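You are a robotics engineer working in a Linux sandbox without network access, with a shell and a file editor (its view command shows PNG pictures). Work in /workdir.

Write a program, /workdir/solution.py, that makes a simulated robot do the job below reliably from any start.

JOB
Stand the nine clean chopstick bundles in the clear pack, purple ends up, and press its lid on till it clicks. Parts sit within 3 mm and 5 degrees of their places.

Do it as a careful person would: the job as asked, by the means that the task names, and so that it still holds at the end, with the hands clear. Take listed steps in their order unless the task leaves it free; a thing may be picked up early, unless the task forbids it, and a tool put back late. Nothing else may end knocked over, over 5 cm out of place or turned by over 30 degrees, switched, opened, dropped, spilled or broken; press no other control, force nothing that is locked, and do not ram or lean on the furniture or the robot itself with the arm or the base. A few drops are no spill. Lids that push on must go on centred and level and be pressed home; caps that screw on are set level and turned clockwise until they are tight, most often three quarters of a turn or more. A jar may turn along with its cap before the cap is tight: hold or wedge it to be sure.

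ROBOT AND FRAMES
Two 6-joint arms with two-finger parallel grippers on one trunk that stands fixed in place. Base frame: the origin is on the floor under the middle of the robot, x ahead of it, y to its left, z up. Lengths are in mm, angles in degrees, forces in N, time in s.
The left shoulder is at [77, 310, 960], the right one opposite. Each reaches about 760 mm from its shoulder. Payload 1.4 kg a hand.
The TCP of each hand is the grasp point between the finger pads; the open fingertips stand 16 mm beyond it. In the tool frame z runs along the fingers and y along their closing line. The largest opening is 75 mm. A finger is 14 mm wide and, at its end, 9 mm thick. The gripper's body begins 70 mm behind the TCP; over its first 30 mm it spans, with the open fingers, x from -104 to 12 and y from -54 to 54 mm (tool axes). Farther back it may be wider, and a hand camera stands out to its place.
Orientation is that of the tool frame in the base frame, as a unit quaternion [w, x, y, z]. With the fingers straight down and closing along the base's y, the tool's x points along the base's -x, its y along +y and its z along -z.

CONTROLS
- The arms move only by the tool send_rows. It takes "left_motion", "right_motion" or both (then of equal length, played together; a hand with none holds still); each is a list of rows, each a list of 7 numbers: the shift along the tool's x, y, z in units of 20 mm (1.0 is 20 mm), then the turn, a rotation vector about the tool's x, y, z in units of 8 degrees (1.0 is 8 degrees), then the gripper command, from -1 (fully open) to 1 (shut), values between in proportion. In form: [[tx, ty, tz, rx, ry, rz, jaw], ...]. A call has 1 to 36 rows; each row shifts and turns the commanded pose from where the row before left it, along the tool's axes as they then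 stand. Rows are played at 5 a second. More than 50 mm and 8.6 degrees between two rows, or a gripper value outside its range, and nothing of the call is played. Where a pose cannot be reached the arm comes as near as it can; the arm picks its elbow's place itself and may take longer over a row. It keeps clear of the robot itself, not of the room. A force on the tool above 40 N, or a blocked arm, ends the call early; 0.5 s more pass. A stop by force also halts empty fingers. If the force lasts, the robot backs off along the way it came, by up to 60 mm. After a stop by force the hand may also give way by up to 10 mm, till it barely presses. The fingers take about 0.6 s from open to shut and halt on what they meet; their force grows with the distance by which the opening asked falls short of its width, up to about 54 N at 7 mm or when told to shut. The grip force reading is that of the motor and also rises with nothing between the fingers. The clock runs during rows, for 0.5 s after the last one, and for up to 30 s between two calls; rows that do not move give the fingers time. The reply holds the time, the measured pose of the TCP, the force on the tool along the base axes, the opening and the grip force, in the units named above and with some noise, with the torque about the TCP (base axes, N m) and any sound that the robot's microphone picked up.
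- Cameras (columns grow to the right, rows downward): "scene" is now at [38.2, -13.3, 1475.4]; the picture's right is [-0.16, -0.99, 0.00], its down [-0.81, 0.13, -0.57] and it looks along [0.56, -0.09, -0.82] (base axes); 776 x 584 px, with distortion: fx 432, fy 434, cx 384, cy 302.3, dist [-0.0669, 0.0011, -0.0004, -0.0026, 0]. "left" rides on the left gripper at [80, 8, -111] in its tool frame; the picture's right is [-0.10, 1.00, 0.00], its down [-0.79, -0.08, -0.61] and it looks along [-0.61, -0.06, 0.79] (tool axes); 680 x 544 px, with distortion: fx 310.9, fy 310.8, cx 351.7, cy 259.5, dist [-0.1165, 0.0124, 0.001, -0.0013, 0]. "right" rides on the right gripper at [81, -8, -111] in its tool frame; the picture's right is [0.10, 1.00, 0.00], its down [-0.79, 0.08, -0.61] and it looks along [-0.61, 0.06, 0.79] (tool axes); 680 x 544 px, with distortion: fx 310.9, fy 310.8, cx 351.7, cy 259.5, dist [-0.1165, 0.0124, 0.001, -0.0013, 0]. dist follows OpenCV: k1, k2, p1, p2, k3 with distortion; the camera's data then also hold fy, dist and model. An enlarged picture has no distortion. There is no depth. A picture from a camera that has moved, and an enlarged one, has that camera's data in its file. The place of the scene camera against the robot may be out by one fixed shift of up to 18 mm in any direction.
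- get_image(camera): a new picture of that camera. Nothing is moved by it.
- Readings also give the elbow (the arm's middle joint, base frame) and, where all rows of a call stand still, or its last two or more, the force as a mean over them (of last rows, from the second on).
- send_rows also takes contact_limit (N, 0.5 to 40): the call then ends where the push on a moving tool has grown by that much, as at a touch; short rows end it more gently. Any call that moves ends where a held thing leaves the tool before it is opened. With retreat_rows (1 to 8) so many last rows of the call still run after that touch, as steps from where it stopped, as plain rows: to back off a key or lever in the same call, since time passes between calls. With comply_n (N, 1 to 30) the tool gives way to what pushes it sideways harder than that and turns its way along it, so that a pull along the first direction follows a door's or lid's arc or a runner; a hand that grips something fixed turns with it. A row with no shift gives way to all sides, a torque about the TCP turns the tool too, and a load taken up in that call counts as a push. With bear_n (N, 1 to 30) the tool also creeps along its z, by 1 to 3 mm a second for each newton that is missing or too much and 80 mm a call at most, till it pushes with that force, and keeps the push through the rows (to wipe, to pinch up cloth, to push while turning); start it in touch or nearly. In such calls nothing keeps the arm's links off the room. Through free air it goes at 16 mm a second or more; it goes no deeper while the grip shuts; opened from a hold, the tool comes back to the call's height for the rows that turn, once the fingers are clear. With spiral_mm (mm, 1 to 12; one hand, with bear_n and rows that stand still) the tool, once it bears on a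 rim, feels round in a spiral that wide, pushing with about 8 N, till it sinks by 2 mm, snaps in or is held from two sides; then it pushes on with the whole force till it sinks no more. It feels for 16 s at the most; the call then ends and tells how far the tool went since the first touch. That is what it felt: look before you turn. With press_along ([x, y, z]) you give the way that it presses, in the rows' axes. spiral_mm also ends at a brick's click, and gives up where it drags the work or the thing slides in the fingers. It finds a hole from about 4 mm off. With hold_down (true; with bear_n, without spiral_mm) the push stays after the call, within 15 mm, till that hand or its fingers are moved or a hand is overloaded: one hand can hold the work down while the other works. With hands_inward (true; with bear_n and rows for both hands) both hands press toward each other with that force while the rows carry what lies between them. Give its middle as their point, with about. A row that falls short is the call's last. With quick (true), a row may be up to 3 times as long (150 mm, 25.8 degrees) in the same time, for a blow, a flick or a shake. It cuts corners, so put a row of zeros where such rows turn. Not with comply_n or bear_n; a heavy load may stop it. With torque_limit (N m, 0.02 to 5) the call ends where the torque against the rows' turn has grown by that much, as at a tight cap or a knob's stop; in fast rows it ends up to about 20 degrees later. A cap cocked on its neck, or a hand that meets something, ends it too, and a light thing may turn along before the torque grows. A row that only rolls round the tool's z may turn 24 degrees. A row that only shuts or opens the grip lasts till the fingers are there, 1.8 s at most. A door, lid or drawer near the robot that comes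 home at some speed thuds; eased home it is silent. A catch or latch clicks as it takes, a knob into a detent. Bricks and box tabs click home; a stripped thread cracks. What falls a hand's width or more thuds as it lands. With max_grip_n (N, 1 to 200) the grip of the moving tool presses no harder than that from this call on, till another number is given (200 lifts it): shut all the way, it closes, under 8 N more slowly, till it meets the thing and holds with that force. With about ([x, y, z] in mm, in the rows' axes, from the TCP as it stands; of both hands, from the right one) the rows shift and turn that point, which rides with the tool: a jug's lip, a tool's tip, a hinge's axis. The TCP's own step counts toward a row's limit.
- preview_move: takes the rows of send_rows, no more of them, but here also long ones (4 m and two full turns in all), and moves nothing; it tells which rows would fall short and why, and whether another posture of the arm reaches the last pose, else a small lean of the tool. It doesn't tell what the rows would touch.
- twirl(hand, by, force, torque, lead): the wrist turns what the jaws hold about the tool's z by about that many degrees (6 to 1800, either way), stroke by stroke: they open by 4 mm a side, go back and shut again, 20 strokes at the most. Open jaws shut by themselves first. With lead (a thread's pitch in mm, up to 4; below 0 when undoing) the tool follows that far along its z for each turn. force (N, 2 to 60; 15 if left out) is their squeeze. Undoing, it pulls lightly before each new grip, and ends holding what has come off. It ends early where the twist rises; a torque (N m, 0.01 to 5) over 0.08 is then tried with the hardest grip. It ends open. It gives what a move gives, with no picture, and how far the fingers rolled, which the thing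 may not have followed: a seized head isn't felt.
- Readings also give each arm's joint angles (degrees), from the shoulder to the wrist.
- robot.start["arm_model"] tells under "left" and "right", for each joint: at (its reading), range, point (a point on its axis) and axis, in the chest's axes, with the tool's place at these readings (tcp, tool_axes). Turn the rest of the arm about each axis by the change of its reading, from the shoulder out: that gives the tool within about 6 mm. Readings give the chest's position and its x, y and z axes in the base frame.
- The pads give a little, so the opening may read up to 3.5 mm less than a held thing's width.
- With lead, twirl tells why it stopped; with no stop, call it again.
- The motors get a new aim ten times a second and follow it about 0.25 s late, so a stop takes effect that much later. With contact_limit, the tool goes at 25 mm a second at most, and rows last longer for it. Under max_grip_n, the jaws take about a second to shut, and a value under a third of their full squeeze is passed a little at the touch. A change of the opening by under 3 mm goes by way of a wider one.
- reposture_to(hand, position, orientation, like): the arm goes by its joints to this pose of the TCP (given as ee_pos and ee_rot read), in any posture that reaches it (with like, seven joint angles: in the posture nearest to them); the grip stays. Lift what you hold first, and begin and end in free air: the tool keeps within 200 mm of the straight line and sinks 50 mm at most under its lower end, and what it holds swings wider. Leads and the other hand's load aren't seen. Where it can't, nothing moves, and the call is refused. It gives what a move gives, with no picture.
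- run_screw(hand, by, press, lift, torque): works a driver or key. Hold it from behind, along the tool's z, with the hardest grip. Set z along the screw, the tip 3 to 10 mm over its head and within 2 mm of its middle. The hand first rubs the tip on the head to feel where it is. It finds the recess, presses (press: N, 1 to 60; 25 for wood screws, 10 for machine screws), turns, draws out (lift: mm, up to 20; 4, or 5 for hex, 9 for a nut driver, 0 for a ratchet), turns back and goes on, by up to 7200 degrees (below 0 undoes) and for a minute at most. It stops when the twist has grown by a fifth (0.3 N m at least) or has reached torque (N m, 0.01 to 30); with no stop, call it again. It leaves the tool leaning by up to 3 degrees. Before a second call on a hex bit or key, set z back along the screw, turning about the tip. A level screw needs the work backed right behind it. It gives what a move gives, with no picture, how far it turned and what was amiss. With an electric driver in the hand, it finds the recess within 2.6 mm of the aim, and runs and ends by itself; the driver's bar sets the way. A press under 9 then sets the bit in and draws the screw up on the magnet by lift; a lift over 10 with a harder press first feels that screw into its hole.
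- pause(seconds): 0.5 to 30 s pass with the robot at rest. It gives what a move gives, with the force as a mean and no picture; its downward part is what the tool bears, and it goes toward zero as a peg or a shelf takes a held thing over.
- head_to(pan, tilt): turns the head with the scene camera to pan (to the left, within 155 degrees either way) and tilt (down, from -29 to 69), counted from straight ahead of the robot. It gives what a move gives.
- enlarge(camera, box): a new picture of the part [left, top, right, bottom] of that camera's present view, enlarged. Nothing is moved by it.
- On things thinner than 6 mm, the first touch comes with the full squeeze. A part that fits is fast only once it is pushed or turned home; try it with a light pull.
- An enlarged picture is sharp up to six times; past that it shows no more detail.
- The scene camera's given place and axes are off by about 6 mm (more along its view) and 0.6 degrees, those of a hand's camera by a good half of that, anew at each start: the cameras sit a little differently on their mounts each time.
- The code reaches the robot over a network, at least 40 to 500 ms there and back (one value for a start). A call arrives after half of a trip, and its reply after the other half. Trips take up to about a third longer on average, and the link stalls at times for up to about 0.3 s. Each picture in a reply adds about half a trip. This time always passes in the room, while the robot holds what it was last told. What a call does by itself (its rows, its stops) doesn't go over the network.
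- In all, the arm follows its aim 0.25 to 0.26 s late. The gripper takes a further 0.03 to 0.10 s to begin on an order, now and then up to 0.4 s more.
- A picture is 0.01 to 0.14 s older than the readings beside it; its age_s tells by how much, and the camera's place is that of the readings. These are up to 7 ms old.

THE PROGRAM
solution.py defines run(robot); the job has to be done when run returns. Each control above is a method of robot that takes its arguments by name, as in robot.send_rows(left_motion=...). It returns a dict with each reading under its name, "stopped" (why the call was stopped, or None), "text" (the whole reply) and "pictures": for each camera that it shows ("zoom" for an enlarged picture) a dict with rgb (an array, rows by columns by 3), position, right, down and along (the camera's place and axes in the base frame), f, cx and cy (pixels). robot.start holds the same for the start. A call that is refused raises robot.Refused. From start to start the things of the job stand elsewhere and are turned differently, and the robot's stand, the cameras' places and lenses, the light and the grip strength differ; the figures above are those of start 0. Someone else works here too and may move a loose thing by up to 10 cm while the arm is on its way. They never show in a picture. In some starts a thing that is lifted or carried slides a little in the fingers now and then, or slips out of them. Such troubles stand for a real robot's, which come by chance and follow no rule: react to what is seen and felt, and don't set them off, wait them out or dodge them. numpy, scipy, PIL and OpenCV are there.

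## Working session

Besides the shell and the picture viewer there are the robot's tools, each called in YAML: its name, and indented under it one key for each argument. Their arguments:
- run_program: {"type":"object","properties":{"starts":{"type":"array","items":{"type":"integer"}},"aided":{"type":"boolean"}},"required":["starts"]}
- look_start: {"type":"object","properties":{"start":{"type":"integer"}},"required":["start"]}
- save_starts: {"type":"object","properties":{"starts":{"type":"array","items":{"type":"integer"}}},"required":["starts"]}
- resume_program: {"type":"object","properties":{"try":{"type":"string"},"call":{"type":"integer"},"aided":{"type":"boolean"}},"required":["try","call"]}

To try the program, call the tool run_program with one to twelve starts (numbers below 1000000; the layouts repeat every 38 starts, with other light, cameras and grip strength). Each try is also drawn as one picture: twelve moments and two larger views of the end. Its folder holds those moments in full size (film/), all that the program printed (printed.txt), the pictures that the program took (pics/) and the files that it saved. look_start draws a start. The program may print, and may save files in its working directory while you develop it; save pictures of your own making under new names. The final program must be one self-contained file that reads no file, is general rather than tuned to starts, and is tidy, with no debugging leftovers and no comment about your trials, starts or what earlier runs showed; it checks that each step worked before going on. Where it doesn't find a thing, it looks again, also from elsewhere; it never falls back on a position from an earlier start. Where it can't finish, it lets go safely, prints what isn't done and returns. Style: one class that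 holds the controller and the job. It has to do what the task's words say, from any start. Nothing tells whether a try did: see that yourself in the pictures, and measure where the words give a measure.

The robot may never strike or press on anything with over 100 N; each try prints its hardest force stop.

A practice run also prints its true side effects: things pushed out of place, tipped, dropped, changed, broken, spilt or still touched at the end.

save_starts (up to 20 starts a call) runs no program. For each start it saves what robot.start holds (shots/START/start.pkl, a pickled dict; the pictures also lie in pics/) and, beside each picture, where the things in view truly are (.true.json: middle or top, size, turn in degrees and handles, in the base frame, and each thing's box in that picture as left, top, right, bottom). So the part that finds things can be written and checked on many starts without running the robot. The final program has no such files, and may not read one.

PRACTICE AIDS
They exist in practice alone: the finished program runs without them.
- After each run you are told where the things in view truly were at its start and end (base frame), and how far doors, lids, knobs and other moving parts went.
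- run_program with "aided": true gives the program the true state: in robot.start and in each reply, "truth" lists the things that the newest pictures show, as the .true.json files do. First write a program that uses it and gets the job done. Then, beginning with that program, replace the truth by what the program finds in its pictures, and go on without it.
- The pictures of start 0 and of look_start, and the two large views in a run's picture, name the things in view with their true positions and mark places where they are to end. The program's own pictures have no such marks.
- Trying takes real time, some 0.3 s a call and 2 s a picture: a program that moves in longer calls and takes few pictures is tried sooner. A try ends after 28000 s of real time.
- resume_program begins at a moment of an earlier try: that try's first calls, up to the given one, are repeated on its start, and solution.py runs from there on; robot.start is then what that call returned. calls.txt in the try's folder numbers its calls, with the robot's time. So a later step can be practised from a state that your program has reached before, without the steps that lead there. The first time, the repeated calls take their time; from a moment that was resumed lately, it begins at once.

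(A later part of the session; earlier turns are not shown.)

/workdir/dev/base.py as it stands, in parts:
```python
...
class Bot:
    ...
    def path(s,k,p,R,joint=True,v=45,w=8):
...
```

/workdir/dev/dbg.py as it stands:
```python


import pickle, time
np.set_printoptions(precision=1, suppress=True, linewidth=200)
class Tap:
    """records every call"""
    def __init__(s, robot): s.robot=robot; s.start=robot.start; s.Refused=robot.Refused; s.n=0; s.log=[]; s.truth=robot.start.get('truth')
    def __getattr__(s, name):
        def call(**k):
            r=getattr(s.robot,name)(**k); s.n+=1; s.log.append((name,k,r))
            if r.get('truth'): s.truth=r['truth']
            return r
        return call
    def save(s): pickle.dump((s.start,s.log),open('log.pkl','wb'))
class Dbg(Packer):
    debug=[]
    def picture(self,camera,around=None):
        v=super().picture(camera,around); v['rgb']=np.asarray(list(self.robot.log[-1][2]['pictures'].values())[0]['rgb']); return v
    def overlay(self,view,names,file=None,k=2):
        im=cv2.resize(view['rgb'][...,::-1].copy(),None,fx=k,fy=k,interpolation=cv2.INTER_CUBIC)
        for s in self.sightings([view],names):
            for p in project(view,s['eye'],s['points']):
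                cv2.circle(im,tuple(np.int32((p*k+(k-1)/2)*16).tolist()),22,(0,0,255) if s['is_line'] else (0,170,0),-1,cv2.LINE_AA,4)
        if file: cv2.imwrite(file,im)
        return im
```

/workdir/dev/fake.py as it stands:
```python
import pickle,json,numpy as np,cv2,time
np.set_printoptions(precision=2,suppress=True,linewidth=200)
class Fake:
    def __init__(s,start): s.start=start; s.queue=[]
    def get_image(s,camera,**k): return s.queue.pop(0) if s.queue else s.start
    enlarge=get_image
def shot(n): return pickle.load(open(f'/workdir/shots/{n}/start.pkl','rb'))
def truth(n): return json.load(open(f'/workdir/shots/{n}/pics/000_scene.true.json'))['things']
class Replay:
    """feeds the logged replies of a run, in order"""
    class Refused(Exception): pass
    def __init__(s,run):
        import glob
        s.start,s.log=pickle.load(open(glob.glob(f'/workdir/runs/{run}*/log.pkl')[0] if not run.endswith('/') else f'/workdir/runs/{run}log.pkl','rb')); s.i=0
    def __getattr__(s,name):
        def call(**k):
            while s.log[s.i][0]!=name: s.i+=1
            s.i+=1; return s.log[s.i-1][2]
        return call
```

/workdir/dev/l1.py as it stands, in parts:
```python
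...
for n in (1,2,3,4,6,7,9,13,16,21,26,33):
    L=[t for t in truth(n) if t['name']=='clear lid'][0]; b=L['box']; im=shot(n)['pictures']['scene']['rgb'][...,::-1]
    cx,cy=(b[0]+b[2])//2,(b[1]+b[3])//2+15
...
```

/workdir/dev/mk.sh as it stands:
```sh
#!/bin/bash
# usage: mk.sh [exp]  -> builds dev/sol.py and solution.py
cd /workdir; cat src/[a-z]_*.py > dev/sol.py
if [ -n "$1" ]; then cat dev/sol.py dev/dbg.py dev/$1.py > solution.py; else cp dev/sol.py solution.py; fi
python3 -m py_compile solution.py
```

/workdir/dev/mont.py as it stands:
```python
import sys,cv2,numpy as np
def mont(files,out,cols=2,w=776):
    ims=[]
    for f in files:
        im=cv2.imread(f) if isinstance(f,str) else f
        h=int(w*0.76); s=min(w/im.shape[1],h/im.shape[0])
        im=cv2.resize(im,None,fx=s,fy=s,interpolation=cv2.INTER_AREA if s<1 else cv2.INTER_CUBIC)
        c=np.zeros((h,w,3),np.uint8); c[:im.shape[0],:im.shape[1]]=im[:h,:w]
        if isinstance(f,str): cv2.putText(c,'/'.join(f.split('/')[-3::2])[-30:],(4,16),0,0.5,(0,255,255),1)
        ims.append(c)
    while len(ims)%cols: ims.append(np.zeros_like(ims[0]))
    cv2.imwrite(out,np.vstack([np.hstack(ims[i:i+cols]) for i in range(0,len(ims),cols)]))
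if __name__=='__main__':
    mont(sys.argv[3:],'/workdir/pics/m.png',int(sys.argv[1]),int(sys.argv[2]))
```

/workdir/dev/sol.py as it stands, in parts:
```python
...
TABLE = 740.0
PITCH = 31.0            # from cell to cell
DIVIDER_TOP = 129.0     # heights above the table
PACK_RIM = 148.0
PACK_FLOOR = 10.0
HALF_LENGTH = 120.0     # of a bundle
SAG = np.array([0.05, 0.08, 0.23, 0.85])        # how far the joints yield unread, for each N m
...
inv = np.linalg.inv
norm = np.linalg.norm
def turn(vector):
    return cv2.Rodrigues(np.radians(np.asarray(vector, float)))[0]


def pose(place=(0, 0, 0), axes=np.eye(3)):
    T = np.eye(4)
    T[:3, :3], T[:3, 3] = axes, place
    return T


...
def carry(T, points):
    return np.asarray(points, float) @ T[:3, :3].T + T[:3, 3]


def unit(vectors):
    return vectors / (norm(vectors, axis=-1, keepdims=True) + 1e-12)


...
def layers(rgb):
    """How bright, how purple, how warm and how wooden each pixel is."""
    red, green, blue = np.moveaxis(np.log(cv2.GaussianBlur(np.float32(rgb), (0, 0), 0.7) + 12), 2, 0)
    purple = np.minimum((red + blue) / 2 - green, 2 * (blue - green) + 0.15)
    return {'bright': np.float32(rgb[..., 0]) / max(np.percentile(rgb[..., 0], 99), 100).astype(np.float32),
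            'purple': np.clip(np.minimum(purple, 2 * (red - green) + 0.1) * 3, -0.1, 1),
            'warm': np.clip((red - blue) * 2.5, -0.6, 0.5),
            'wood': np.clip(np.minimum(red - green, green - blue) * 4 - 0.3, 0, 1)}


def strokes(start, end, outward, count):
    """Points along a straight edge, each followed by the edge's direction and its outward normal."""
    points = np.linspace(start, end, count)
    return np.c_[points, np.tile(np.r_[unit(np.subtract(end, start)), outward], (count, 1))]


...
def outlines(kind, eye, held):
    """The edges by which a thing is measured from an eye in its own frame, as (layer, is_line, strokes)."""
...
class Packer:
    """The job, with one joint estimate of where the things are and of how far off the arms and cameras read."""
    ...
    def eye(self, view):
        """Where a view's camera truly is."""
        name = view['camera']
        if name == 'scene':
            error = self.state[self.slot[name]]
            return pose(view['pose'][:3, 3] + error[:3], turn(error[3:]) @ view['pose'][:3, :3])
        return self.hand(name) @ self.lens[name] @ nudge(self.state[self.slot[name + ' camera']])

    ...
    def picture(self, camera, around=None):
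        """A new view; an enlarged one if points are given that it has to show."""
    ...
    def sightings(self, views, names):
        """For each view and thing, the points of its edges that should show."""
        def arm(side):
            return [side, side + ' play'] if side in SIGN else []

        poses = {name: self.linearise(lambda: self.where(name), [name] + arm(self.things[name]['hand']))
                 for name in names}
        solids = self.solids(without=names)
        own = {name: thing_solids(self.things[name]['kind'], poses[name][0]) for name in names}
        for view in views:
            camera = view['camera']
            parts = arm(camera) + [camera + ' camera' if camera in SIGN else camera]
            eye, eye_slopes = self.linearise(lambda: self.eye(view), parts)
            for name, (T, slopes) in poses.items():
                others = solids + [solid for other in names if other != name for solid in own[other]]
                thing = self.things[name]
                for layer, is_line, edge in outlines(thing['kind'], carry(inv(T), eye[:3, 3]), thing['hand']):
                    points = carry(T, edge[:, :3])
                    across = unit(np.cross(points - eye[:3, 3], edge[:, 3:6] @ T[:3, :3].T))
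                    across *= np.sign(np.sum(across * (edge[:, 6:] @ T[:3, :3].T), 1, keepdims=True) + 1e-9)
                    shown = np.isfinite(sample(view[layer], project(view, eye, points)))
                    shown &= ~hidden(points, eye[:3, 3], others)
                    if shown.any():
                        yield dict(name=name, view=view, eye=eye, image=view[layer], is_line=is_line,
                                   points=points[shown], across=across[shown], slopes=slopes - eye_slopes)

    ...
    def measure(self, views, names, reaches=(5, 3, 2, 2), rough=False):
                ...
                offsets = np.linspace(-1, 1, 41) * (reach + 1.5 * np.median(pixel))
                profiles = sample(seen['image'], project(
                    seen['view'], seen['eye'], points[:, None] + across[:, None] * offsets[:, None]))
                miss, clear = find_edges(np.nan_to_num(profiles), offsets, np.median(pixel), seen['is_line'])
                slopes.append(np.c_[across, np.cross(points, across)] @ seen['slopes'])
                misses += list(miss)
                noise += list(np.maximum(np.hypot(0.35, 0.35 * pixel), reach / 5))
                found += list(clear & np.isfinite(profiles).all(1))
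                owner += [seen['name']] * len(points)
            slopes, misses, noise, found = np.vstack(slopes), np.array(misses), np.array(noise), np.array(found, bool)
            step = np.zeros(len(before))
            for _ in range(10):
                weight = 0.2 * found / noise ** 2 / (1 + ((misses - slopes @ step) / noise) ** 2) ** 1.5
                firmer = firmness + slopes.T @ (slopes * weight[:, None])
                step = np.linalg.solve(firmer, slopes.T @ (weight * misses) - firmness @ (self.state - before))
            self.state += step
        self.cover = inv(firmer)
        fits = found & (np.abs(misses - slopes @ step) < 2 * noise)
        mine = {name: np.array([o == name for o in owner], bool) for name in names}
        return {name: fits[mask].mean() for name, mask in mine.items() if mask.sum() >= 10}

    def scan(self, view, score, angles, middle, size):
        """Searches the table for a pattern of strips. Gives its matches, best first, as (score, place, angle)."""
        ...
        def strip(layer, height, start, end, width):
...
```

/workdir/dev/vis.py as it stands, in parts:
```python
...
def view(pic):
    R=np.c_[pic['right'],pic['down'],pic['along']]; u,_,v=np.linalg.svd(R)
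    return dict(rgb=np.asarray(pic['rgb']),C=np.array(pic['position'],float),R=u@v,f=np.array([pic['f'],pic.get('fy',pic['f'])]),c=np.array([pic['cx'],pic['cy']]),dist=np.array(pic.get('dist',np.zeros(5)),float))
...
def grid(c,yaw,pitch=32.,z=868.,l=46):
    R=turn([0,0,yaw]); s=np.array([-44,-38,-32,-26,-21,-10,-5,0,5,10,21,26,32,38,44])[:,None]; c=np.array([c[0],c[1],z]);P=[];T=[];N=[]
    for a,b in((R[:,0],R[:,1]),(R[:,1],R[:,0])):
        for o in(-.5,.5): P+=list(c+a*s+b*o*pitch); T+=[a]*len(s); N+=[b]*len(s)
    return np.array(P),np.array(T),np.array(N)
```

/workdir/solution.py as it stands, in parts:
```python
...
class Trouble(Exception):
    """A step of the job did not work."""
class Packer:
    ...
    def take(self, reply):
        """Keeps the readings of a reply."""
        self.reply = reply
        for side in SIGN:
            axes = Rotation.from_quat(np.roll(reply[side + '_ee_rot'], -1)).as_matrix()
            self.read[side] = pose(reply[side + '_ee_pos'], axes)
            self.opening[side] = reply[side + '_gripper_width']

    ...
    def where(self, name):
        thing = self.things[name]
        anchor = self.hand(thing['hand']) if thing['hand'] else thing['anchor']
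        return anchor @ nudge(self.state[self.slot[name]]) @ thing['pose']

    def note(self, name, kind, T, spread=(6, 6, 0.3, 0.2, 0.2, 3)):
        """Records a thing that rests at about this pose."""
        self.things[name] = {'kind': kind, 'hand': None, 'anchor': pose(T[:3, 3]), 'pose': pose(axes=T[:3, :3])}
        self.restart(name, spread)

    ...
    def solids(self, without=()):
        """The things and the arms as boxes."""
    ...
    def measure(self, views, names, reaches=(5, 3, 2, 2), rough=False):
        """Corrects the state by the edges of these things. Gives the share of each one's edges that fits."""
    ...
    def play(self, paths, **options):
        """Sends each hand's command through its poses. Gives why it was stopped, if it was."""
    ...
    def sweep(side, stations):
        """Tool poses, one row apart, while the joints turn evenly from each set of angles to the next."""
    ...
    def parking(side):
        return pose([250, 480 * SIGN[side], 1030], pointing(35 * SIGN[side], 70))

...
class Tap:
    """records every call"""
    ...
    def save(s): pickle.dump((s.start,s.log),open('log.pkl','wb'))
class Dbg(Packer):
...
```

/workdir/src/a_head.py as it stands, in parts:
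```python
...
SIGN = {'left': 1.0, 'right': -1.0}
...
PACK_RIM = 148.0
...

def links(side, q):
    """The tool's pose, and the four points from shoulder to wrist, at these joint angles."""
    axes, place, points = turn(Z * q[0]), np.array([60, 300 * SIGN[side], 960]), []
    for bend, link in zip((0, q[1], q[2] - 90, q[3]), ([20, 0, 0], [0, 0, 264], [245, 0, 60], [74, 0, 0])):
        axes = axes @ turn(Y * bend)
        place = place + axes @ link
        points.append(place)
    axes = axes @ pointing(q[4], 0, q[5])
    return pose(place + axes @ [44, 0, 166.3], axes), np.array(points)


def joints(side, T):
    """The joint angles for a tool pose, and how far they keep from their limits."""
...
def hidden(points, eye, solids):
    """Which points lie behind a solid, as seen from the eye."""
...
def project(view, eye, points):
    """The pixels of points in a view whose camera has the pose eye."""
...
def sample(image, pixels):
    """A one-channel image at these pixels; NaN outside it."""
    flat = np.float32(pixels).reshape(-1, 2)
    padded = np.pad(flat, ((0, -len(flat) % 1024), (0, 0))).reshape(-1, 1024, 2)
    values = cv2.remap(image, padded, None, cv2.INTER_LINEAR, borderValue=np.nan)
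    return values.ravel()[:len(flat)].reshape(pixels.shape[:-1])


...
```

View /workdir/pics/m.png

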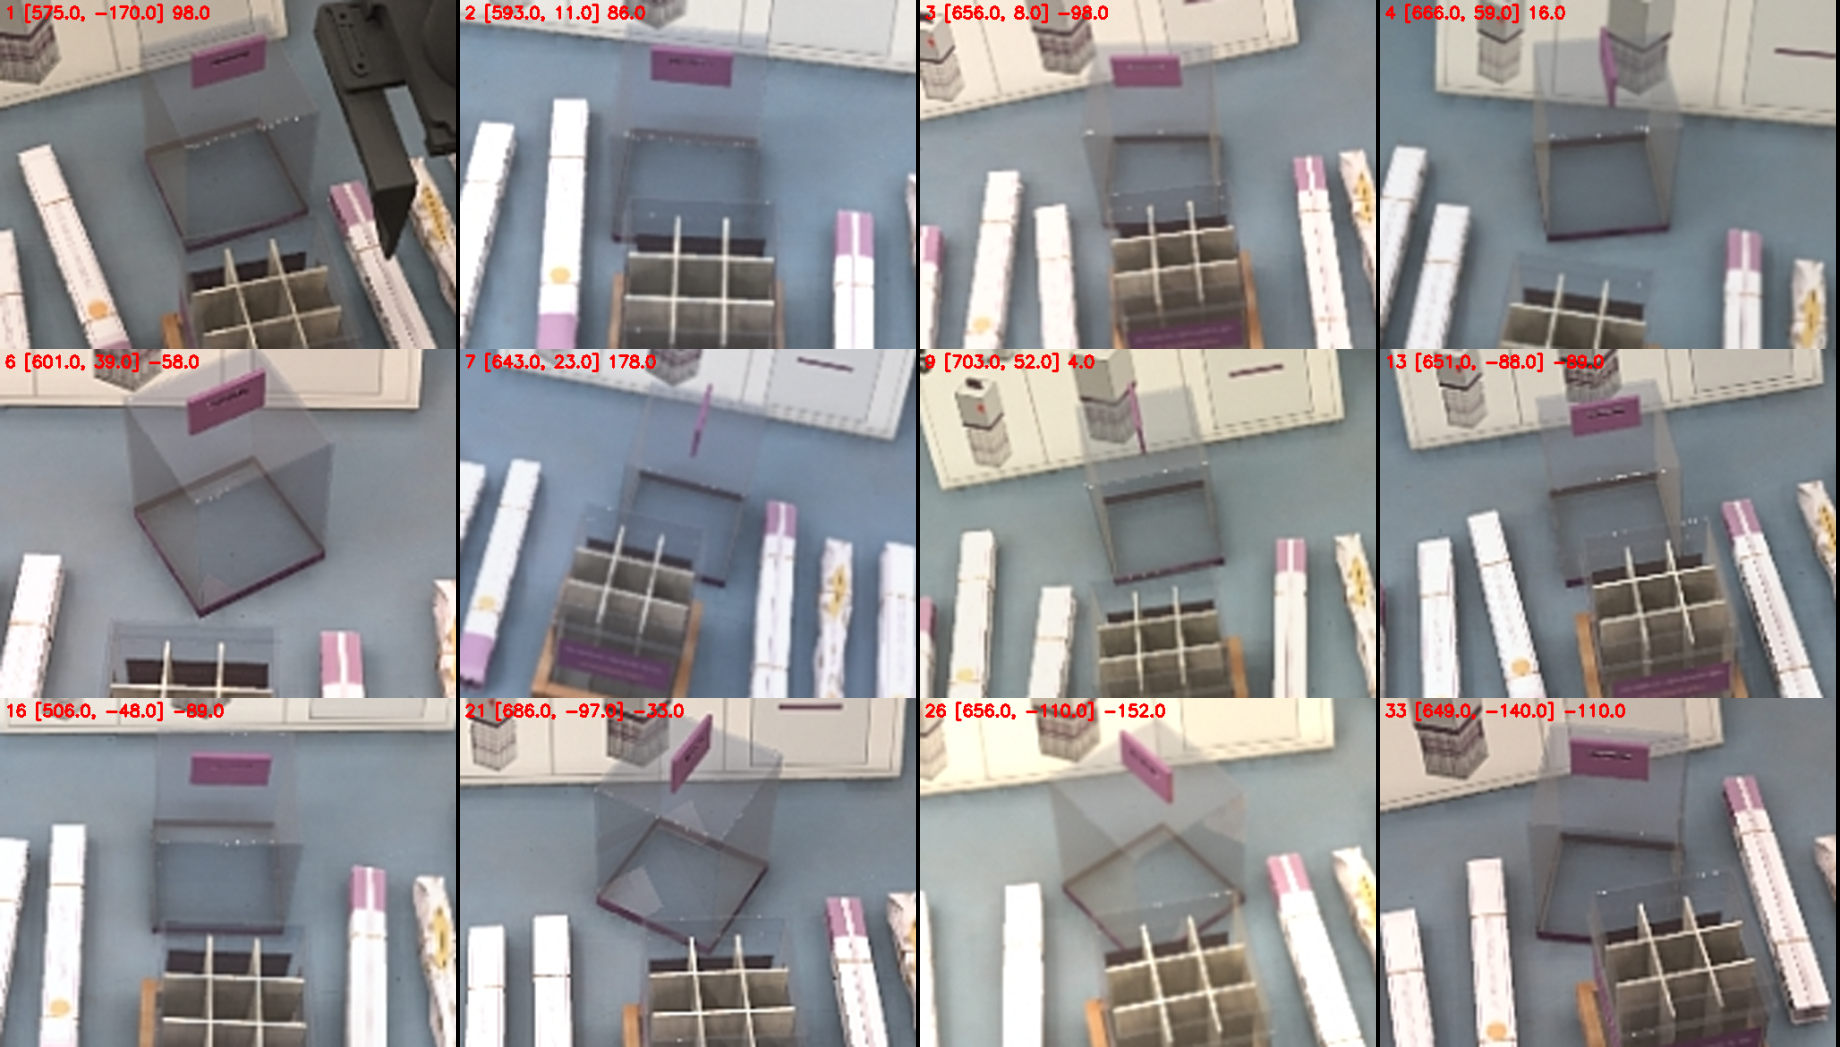

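View /workdir/runs/011_start0/pics/005_zoom.png

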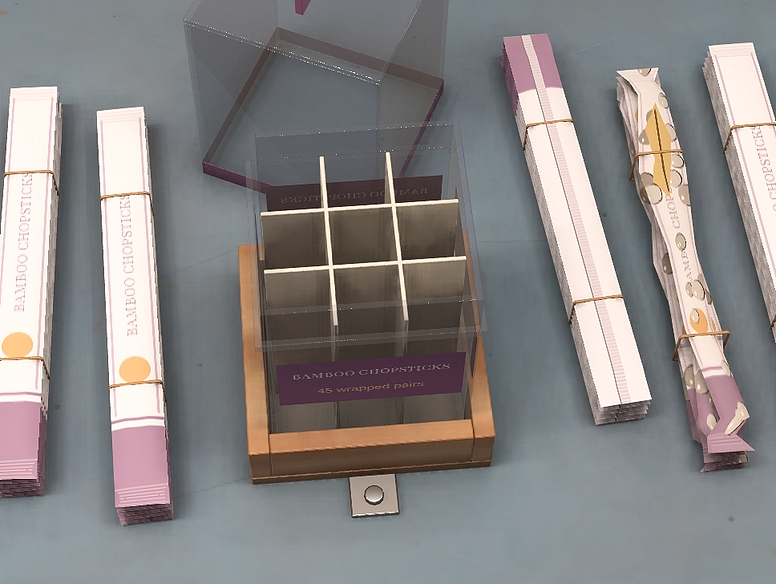

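```bash
cd /workdir; ls runs/00[345]*/pics | grep -i zoom | head -30; cd dev; python3 mont.py 4 460 $(ls ../runs/003_start0/pics/*zoom.png | head -12)
```

```text
002_zoom.json
002_zoom.png
003_zoom.json
003_zoom.png
004_zoom.json
004_zoom.png
005_zoom.json
005_zoom.png
006_zoom.json
006_zoom.png
007_zoom.json
007_zoom.png
008_zoom.json
008_zoom.png
054_zoom.json
054_zoom.png
004_zoom.json
004_zoom.png
005_zoom.json
005_zoom.png
006_zoom.json
006_zoom.png
004_zoom.json
004_zoom.png
005_zoom.json
005_zoom.png
006_zoom.json
006_zoom.png
004_zoom.json
004_zoom.png
```

View /workdir/pics/m.png

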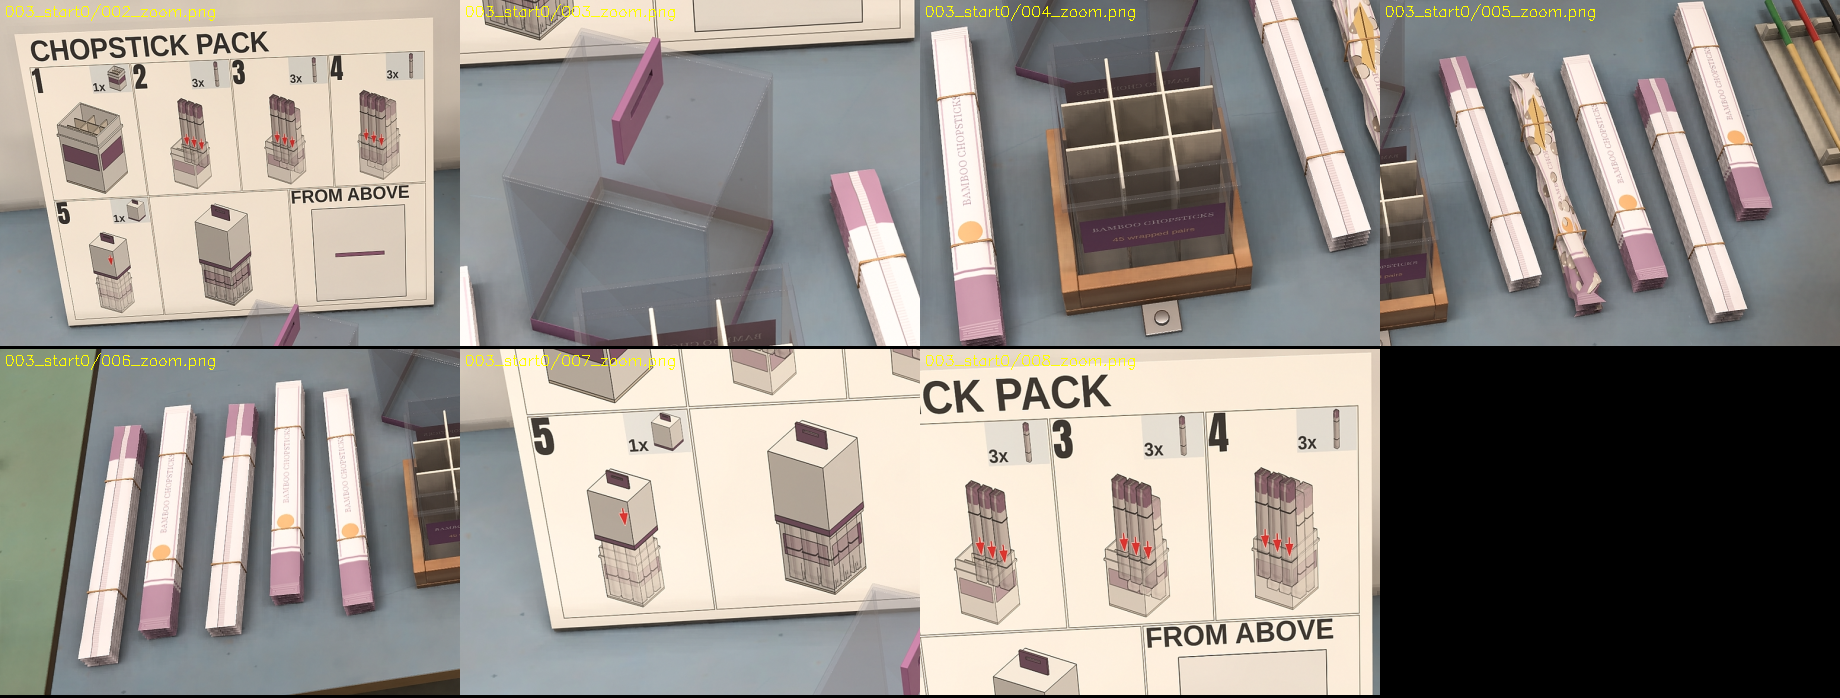

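```bash
cd /workdir/dev; python3 - <<'E'
import cv2
from mont import mont
a=cv2.imread('../runs/003_start0/pics/008_zoom.png'); b=cv2.imread('../runs/003_start0/pics/007_zoom.png'); c=cv2.imread('../runs/003_start0/pics/002_zoom.png')
mont([a[300:480,50:420],a[90:190,130:480],b[250:440,180:700],c[140:340,70:330]],'../pics/m.png',2,800)
E
```

```text
(no output)
```

View /workdir/pics/m.png

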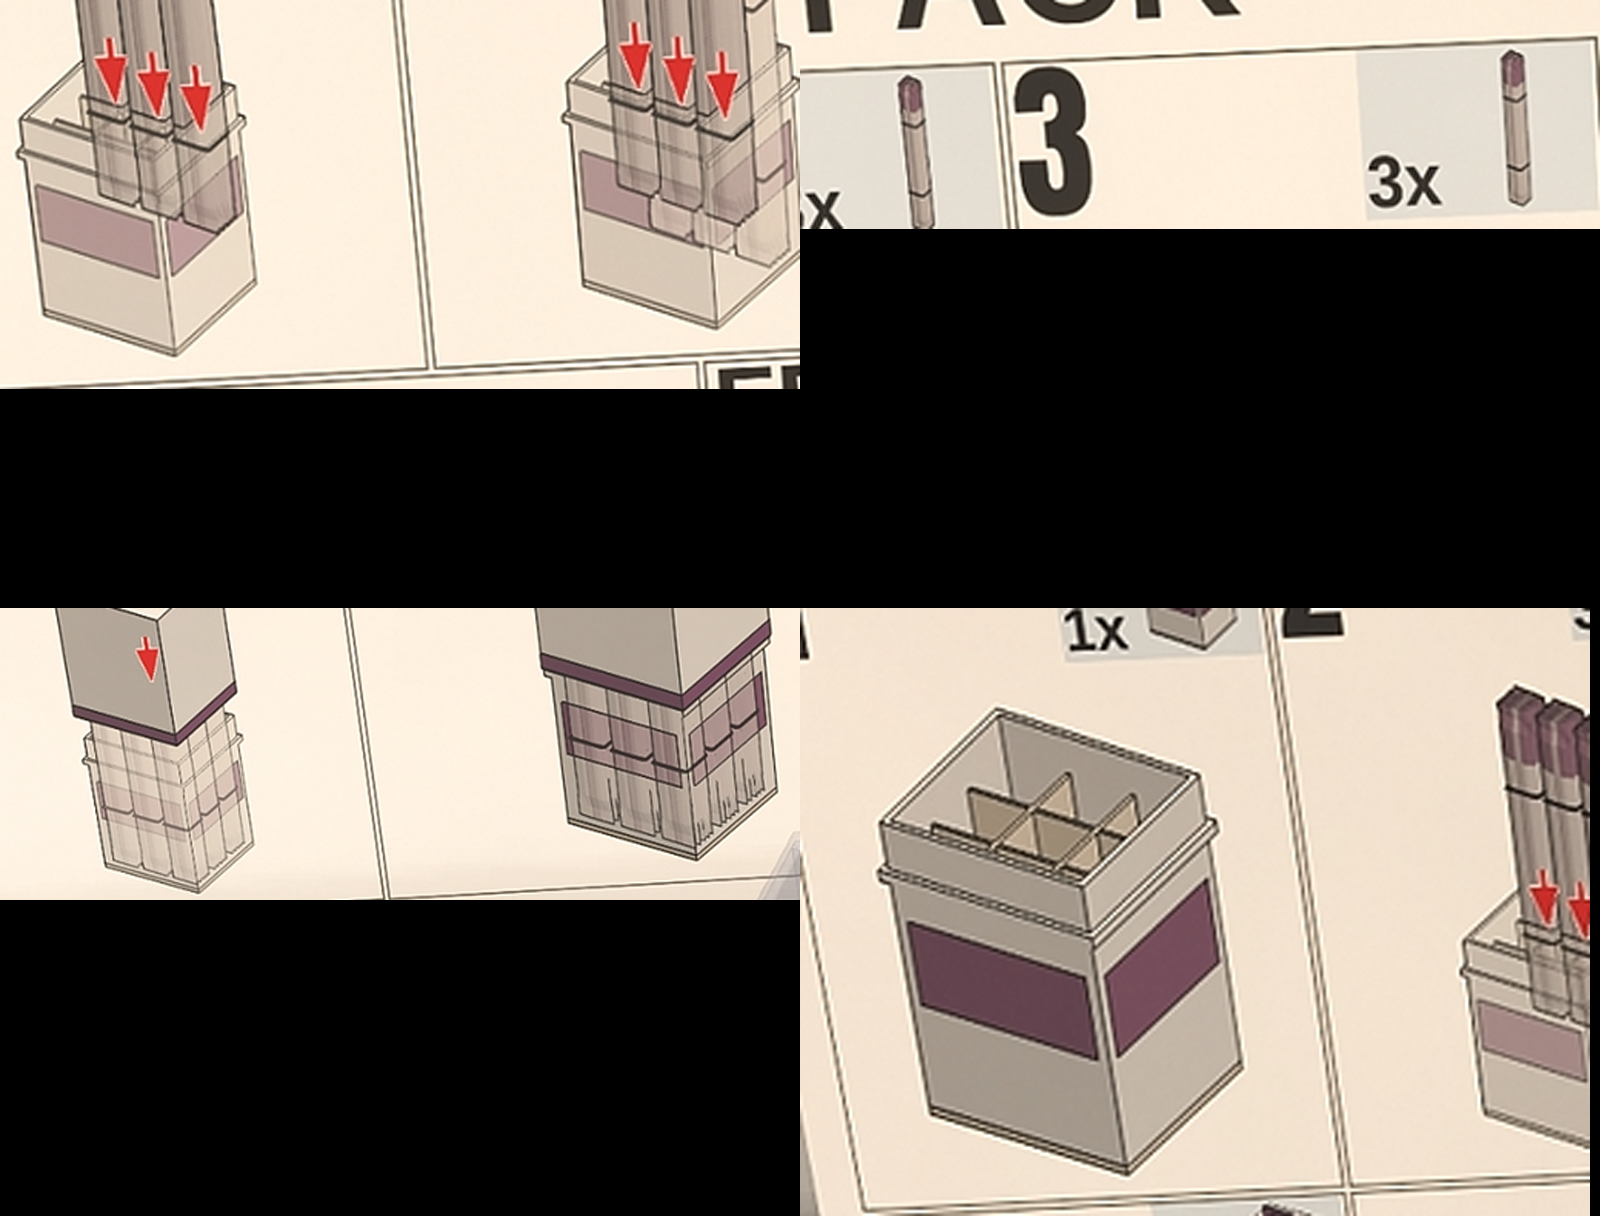

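```bash
cd /workdir; python3 - <<'E'
import re
s=open('src/a_head.py').read()
s=s.replace("""    \"\"\"How bright, how purple, how warm and how wooden each pixel is.\"\"\"""","""    \"\"\"How bright, dark, purple, warm and wooden each pixel is.\"\"\"""")
s=s.replace("""            'purple': np.clip""","""            'dark': np.float32(np.median(green) - green),
            'purple': np.clip""")
s=s.replace("PACK_FLOOR = 10.0\n","PACK_FLOOR = 12.0\nLID_HEIGHT = 140.0      # without its tab\nTAB = np.array([27.5, 2.0, 12.5])       # half sizes\n")
open('src/a_head.py','w').write(s)
E
cat > src/b_edges.py <<'E'
def pack_outlines(eye, held):
    lines = [strokes(a * 44 + b * offset + Z * DIVIDER_TOP, -a * 44 + b * offset + Z * DIVIDER_TOP, b, 18)
             for a, b in ((X, Y), (Y, X)) for offset in (-PITCH / 2, PITCH / 2)]
    return {'grid': ('bright', lines)}


def lid_outlines(eye, held):
    middle, tab, near, far = Z * (LID_HEIGHT + TAB[2]), [], [], []
    for a, b in itertools.combinations([X, -X, Y, -Y, Z, -Z], 2):
        if a @ b == 0 and (a @ (eye - middle - a * TAB) > 0) != (b @ (eye - middle - b * TAB) > 0):
            edge, along = middle + (a + b) * TAB, np.cross(a, b) * (TAB - 1.5)
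            tab.append(strokes(edge - along, edge + along, a + b, int(norm(along) / 2.5) + 1))
    for out, along in ((X, Y), (-X, Y), (Y, X), (-Y, X)):
        facing = out @ eye > 52
        for height, way in ((0, -1), (8, 1)):
            if abs(out @ unit(eye - out * 52)) > 0.25:
                (near if facing else far).append(
                    strokes(out * 52 + along * 46 + Z * height, out * 52 - along * 46 + Z * height, Z * way, 12))
    return {'tab': ('purple', tab), 'near rim': ('dark', near), 'far rim': ('warm', [] if held else far)}


def bundle_outlines(eye, held):
    corners = np.array([[x, y, 0] for x, y in itertools.product((-1, 1), (-1, 1))])
    corners = np.vstack([corners * [10, 13.1, 0], corners * [12.3, 8, 0]])
    bearing = np.cross(unit(corners - eye * [1, 1, 0]), unit(-eye * [1, 1, 0]))[:, 2]
    rims = corners[[bearing.argmin(), bearing.argmax()]]
    face, facing = 10 * np.sign(eye[0]), abs(eye[0]) > 0.8 * abs(eye[1])

    def silhouette(first, last, count):
        return [strokes(rim + Z * first, rim + Z * last, unit(rim - rims.mean(0)), count) for rim in rims]

    def end(way, face):
        return [strokes([face, -9, 120.3 * way], [face, 9, 120.3 * way], Z * way, 8)] * int(facing)

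    sides = [strokes([face, 13.1 * way, -114], [face, 13.1 * way, 72], Y * way, 28) for way in (1, -1)
             if facing and eye[1] * way - 13 < 0.03 * abs(eye[0])]
    if not held:
        return {'band': ('purple', silhouette(86, 114, 5)), 'sides': ('bright', sides),
                'ends': ('bright', end(1, face) + end(-1, face))}
    return {'band': ('purple', silhouette(84, 112, 10)),
            'body': ('warm', silhouette(-108, 10, 24) * int(eye[2] > 300))}


OUTLINES = {'pack': pack_outlines, 'lid': lid_outlines, 'bundle': bundle_outlines}


def bundle_pattern(strip):
    """A bright bar with dark flanks and ends."""
    body = [strip('bright', 22, (a, 0), (a + 100, 0), 18) for a in (-110, 10)]
    flanks = [strip('bright', 22, (-105, 19 * s), (105, 19 * s), 6) for s in (1, -1)]
    ends = [strip('bright', 22, (126 * s, 0), (134 * s, 0), 12) for s in (1, -1)]
    return np.mean(body, 0) - 0.7 * np.max(flanks, 0) - 0.3 * np.mean(ends, 0)


def pack_pattern(strip):
    """Four thin bright dividers, crossed, behind a wooden bar."""
    lines = []
    for a, b in (np.eye(2), np.eye(2)[::-1]):
        for offset in (-PITCH / 2, PITCH / 2):
            on, *beside = (strip('bright', DIVIDER_TOP, a * 42 + b * (offset + d), -a * 42 + b * (offset + d), 2)
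                           for d in (0, -5, 5))
            lines.append(on - np.max(beside, 0))
    return np.min(lines, 0) + np.mean(lines, 0) + 0.2 * strip('wood', 30, (-58, -55), (-58, 55), 10)


def lid_pattern(strip):
    """A purple plate with nothing purple around it, over a thin dark square."""
    tab = [strip('purple', LID_HEIGHT + up, (12 * s, 0), (25 * s, 0), 2) for up in (4, 21) for s in (1, -1)]
    around = [strip('purple', LID_HEIGHT + 12, (-30, 36 * s), (30, 36 * s), 6) for s in (1, -1)]
    around += [strip('purple', LID_HEIGHT + 12, (48 * s, -20), (48 * s, 20), 6) for s in (1, -1)]
    rim = []
    for a, b in (np.eye(2), np.eye(2)[::-1], -np.eye(2), -np.eye(2)[::-1]):
        on, *beside = (strip('dark', 4, a * 40 + b * d, -a * 40 + b * d, 2) for d in (52, 41, 63))
        rim.append(np.clip(on - np.max(beside, 0), -0.03, 0.15))
    return np.minimum(np.min(tab, 0), 0.5) + 0.3 * np.mean(tab, 0) - np.mean(around, 0) + np.sum(rim, 0)


def lying(place, heading):
    """The pose of a bundle that lies flat on the table, its purple end along the heading."""
    return pose([*place[:2], TABLE + 12.5], turn(Z * heading) @ np.c_[Z, -Y, X])


E
python3 - <<'E'
s=open('/workdir/src/c_core.py').read()
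s=s.replace("""                for layer, is_line, edge in outlines(thing['kind'], carry(inv(T), eye[:3, 3]), thing['hand']):
                    points""","""                for part, (layer, edge) in OUTLINES[thing['kind']](carry(inv(T), eye[:3, 3]), thing['hand']).items():
                    edge = np.vstack(edge + [np.zeros((0, 9))])
                    if not len(edge):
                        continue
                    points""")
s=s.replace("yield dict(name=name, view=view, eye=eye, image=view[layer], is_line=is_line,","yield dict(name=name, part=part, view=view, eye=eye, image=view[layer], is_line=part == 'grid',")
s=s.replace("owner += [seen['name']] * len(points)","owner += [(seen['name'], seen['part'])] * len(points)")
s=s.replace("""        mine = {name: np.array([o == name for o in owner], bool) for name in names}
        return {name: fits[mask].mean() for name, mask in mine.items() if mask.sum() >= 10}
""","""        shares = {name: {} for name in names}
        for name, part in set(owner):
            mine = np.array([o == (name, part) for o in owner])
            if mine.sum() >= 6:
                shares[name][part] = fits[mine].mean()
        return shares
""")
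open('/workdir/src/c_core.py','w').write(s)
E
dev/mk.sh; cd dev; cat > l2.py <<'E'
from fake import *
from sol import *
import sys
for n in range(38):
    st=shot(n); P=Packer(Fake(st)); v=P.picture('scene'); L=[t for t in truth(n) if t['name']=='clear lid'][0]
    t=time.time(); m=P.scan(v,lid_pattern,range(0,180,5),(600,-30),(400,700))
    print(n,'%.2f %.2f'%(m[0][0],m[1][0]),np.subtract(m[0][1],L['centre'][:2]),(m[0][2]-L['yaw']+90)%180-90,'%.0fs'%(time.time()-t),end='\n' if n%3==2 else ' | ')
E
python3 l2.py
```

```text
0 1.21 0.44 [-14.  12.] 2.0 7s | 1 1.25 0.56 [5. 8.] 2.0 7s | 2 1.17 0.47 [-11.  -1.] -6.0 7s
3 1.15 0.43 [-16.  16.] -7.0 7s | 4 0.94 0.59 [2. 9.] -1.0 7s | 5 1.09 0.44 [-12.  -8.] 2.0 8s
6 1.35 0.42 [-19.  -5.] -2.0 8s | 7 0.86 0.69 [-243.   41.] 77.0 8s | 8 1.19 0.40 [ 0. -5.] 1.0 8s
9 0.75 0.60 [  1. -12.] 1.0 7s | 10 0.99 0.63 [-1. 14.] -1.0 7s | 11 1.10 0.52 [-2. -6.] 1.0 7s
12 1.10 0.74 [-11.  -7.] -2.0 7s | 13 1.12 0.49 [-7. 12.] -6.0 8s | 14 1.36 0.55 [ 3. 12.] 6.0 6s
15 1.30 0.48 [-9. -5.] 1.0 7s | 16 1.16 0.70 [ 0. -4.] -1.0 7s | 17 1.23 0.46 [-6. 15.] 2.0 7s
18 1.06 0.53 [1. 0.] -3.0 7s | 19 1.38 0.60 [ 1. -4.] 2.0 6s | 20 1.11 0.69 [6. 6.] 0.0 6s
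21 1.25 0.74 [-6. 21.] -2.0 6s | 22 1.19 0.47 [1. 9.] 1.0 6s | 23 0.80 0.70 [ 3. -4.] 1.0 7s
24 1.28 0.47 [ 4. -2.] 1.0 6s | 25 1.06 0.40 [12.  2.] 1.0 6s | 26 1.38 0.49 [-12.  12.] 2.0 6s
27 0.85 0.42 [-3. -5.] -3.0 5s | 28 0.94 0.54 [13.  7.] -2.0 6s | 29 1.03 0.82 [14. 16.] 4.0 6s
30 0.84 0.44 [-20.   9.] 3.0 6s | 31 1.32 0.43 [ 9. -8.] 0.0 6s | 32 1.29 0.72 [0. 1.] -8.0 6s
33 1.12 0.88 [25.  4.] -10.0 5s | 34 1.11 0.43 [ 8. 14.] 14.0 5s | 35 1.07 0.50 [-14.  -6.] 0.0 5s
36 1.10 0.51 [-1. 21.] 0.0 5s | 37 0.98 0.58 [3. 8.] 1.0 5s | 
```

```bash
cd /workdir; cat > src/e_survey.py <<'E'

    # ------------------------------------------------------------------ finding the things

    def named(self, kind):
        return [name for name, thing in self.things.items() if thing['kind'] == kind]

    def shade(self, views, name, layer, points):
        """A layer's values at those of a thing's points that show in the views."""
        points = carry(self.where(name), points)
        values = np.concatenate([sample(view[layer], project(view, self.eye(view), points[~hidden(
            points, self.eye(view)[:3, 3], self.solids(without=[name]))])) for view in views])
        return values[np.isfinite(values)]

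    def find_pack(self):
        self.whole = self.picture('scene')
        for score, place, heading in self.scan(self.whole, pack_pattern, (-6, 0, 6), (450, 0), (500, 800))[:3]:
            self.note('pack', 'pack', pose([*place, TABLE], turn(Z * heading)), (30, 30, 0.3, 0.1, 0.1, 4))
            zoom = self.picture('scene', carry(self.where('pack'), [[-90, -110, 0], [90, 110, PACK_RIM]]))
            if self.measure([zoom], ['pack'], (8, 5, 3, 2, 2))['pack'].get('grid', 0) > 0.6:
                return
        del self.things['pack']
        raise Trouble('the pack is not found')

    def find_lid(self, view, views):
        """Searches one view for the lid, and measures it in others."""
        pack = self.where('pack')[:2, 3]
        matches = [match for match in self.scan(view, lid_pattern, range(0, 180, 6), pack + [120, 0], (460, 900))
                   if np.abs(match[1] - pack).max() > 95]
        for score, place, heading in matches[:3]:
            self.note('lid', 'lid', pose([*place, TABLE], turn(Z * heading)), (6, 6, 0.3, 0.2, 0.2, 5))
            shares = self.measure(views, ['lid'], (8, 5, 3, 2), rough=True)['lid']
            self.debug.append(('lid', round(float(score), 2), shares))
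            if shares.get('tab', 0) > 0.6:
                return True
            del self.things['lid']
        return False

    def find_bundles(self, views):
        """Finds the bundles that lie on the table, and tells the clean ones from the spoilt."""
        matches = self.scan(self.whole, bundle_pattern, range(-90, 90, 3), self.where('pack')[:2, 3] + [80, 0], (620, 1200))
        names = []
        for number, (score, place, heading) in enumerate(matches[:16]):
            name = 'bundle %d' % number
            self.note(name, 'bundle', lying(place, heading))
            ends = [np.mean([0, *self.shade([self.whole], name, 'purple', grid(10, (-7, 7), (85 * end, 115 * end)))])
                    for end in (1, -1)]
            del self.things[name]
            if score > 0.15 and abs(ends[0] - ends[1]) > 0.1 and max(ends) > 0.15:
                self.note(name, 'bundle', lying(place, heading + 180 * (ends[1] > ends[0])), (8, 8, 0.3, 0.2, 0.2, 3))
                names.append(name)
        shares = self.measure(views, ['pack'] + names, (8, 5, 3, 2, 2))
        for name in names:
            face = self.shade(views, name, 'dark', grid(11, (-8, 8), (-112, 30)))
            stains = np.mean(face > np.percentile(face, 20) + 0.3) if len(face) else 1
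            self.debug.append((np.round(self.where(name)[:2, 3] - self.where('pack')[:2, 3]), round(float(stains), 2), shares[name]))

    def survey(self):
        """Finds what lies on the table with the scene camera."""
        for name in self.named('bundle') + self.named('spoilt') + self.named('lid'):
            if not self.things[name]['hand']:
                del self.things[name]
        self.whole = self.picture('scene')
        pack = self.where('pack')
        views = [self.picture('scene', carry(pack, [[-110, y - 190, 0], [290, y + 190, 0]])) for y in (-290, 0, 290)]
        self.find_bundles(views)
        self.find_lid(self.whole, [self.picture('scene', carry(pack, [[80, -150, 0], [300, 150, 170]]))])
E
python3 - <<'E'
s=open('/workdir/src/a_head.py').read()
s=s.replace('''def links(side, q):''','''def grid(*spans):
    """Points about 2 mm apart, from a span or a single value for each axis."""
    steps = [np.linspace(np.min(span), np.max(span), int(np.ptp(span) / 2) + 1) for span in spans]
    return np.stack(np.meshgrid(*steps), -1).reshape(-1, 3)


def links(side, q):''')
open('/workdir/src/a_head.py','w').write(s)
E
cat > dev/exp_d.py <<'E'
def run(robot):
    t=Tap(robot); P=Dbg(t)
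    try:
        P.play({side: P.sweep(side, [joints(side, T)[0] for T in (P.command[side], P.parking(side))]) for side in SIGN})
        P.take(t.head_to(pan=-5, tilt=58))
        P.find_pack(); P.survey()
    except Trouble as e: print('TROUBLE',e)
    finally: t.save()
E
dev/mk.sh exp_d; cd dev; cat > l3.py <<'E'
import sys; sys.path.insert(0,'..')
from fake import *
import solution as S
class F(Fake):
    Refused=Exception
    def send_rows(s,**k): return dict(s.start,stopped=None,text='')
    head_to=send_rows
    def enlarge(s,**k): return dict(pictures={'zoom':s.start['pictures']['scene']})
S.Tap.save=lambda s:0
S.run(F(shot(int(sys.argv[1]))))
for d in S.Dbg.debug: print(*[{k:round(float(v),2) for k,v in x.items()} if isinstance(x,dict) else x for x in d])
E
python3 l3.py 7
```

```text
Traceback (most recent call last):
  File "/workdir/dev/l3.py", line 10, in <module>
    S.run(F(shot(int(sys.argv[1]))))
    ~~~~~^^^^^^^^^^^^^^^^^^^^^^^^^^^
  File "/workdir/dev/../solution.py", line 903, in run
    P.find_pack(); P.survey()
                   ~~~~~~~~^^
  File "/workdir/dev/../solution.py", line 700, in survey
    self.find_bundles(views)
    ~~~~~~~~~~~~~~~~~^^^^^^^
  File "/workdir/dev/../solution.py", line 680, in find_bundles
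    ends = [np.mean([0, *self.shade([self.whole], name, 'purple', grid(10, (-7, 7), (85 * end, 115 * end)))])
                         ~~~~~~~~~~^^^^^^^^^^^^^^^^^^^^^^^^^^^^^^^^^^^^^^^^^^^^^^^^^^^^^^^^^^^^^^^^^^^^^^^^
  File "/workdir/dev/../solution.py", line 645, in shade
    values = np.concatenate([sample(view[layer], project(view, self.eye(view), points[~hidden(
                             ~~~~~~^^^^^^^^^^^^^^^^^^^^^^^^^^^^^^^^^^^^^^^^^^^^^^^^^^^^^^^^^^^
  File "/workdir/dev/../solution.py", line 192, in sample
    values = cv2.remap(image, padded, None, cv2.INTER_LINEAR, borderValue=np.nan)
cv2.error: OpenCV(4.12.0) /io/opencv/modules/imgproc/src/imgwarp.cpp:1703: error: (-215:Assertion failed) !_map1.empty() in function 'remap'
```

```bash
cd /workdir; sed -i 's/padded = np.pad(flat, ((0, -len(flat) % 1024), (0, 0)))/padded = np.pad(flat, ((0, 1024 - len(flat) % 1024), (0, 0)))/' src/a_head.py; dev/mk.sh exp_d; cd dev; time python3 l3.py 7
```

```text
[  81. -120.] 0.0 {'ends': 1.0, 'band': 0.5, 'sides': 1.0}
[ 67. 121.] 0.0 {'sides': 1.0, 'ends': 1.0, 'band': 0.7}
[  60. -226.] 0.0 {'sides': 1.0, 'ends': 1.0, 'band': 0.8}
[ 50. 174.] 0.0 {'band': 1.0, 'sides': 1.0, 'ends': 1.0}
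[ 79. 230.] 0.0 {'band': 0.7, 'sides': 1.0, 'ends': 1.0}
[  50. -281.] 0.0 {'ends': 1.0, 'band': 0.9, 'sides': 1.0}
[ 41. 289.] 0.0 {'sides': 1.0, 'ends': 1.0, 'band': 0.5}
[  50. -169.] 0.01 {'ends': 0.94, 'band': 0.1, 'sides': 0.89}
[  97. -358.] 0.0 {'ends': 1.0, 'band': 0.8, 'sides': 1.0}
[ 44. 339.] 0.0 {'sides': 1.0, 'band': 0.9, 'ends': 1.0}
lid 0.76 {'tab': 0.06, 'far rim': 0.12, 'near rim': 0.12}
lid 0.72 {'tab': 0.18, 'far rim': 0.0, 'near rim': 0.12}
lid 0.66 {'tab': 0.21, 'far rim': 0.0, 'near rim': 0.17}
real	0m16.724s
user	0m18.871s
sys	0m0.280s
```

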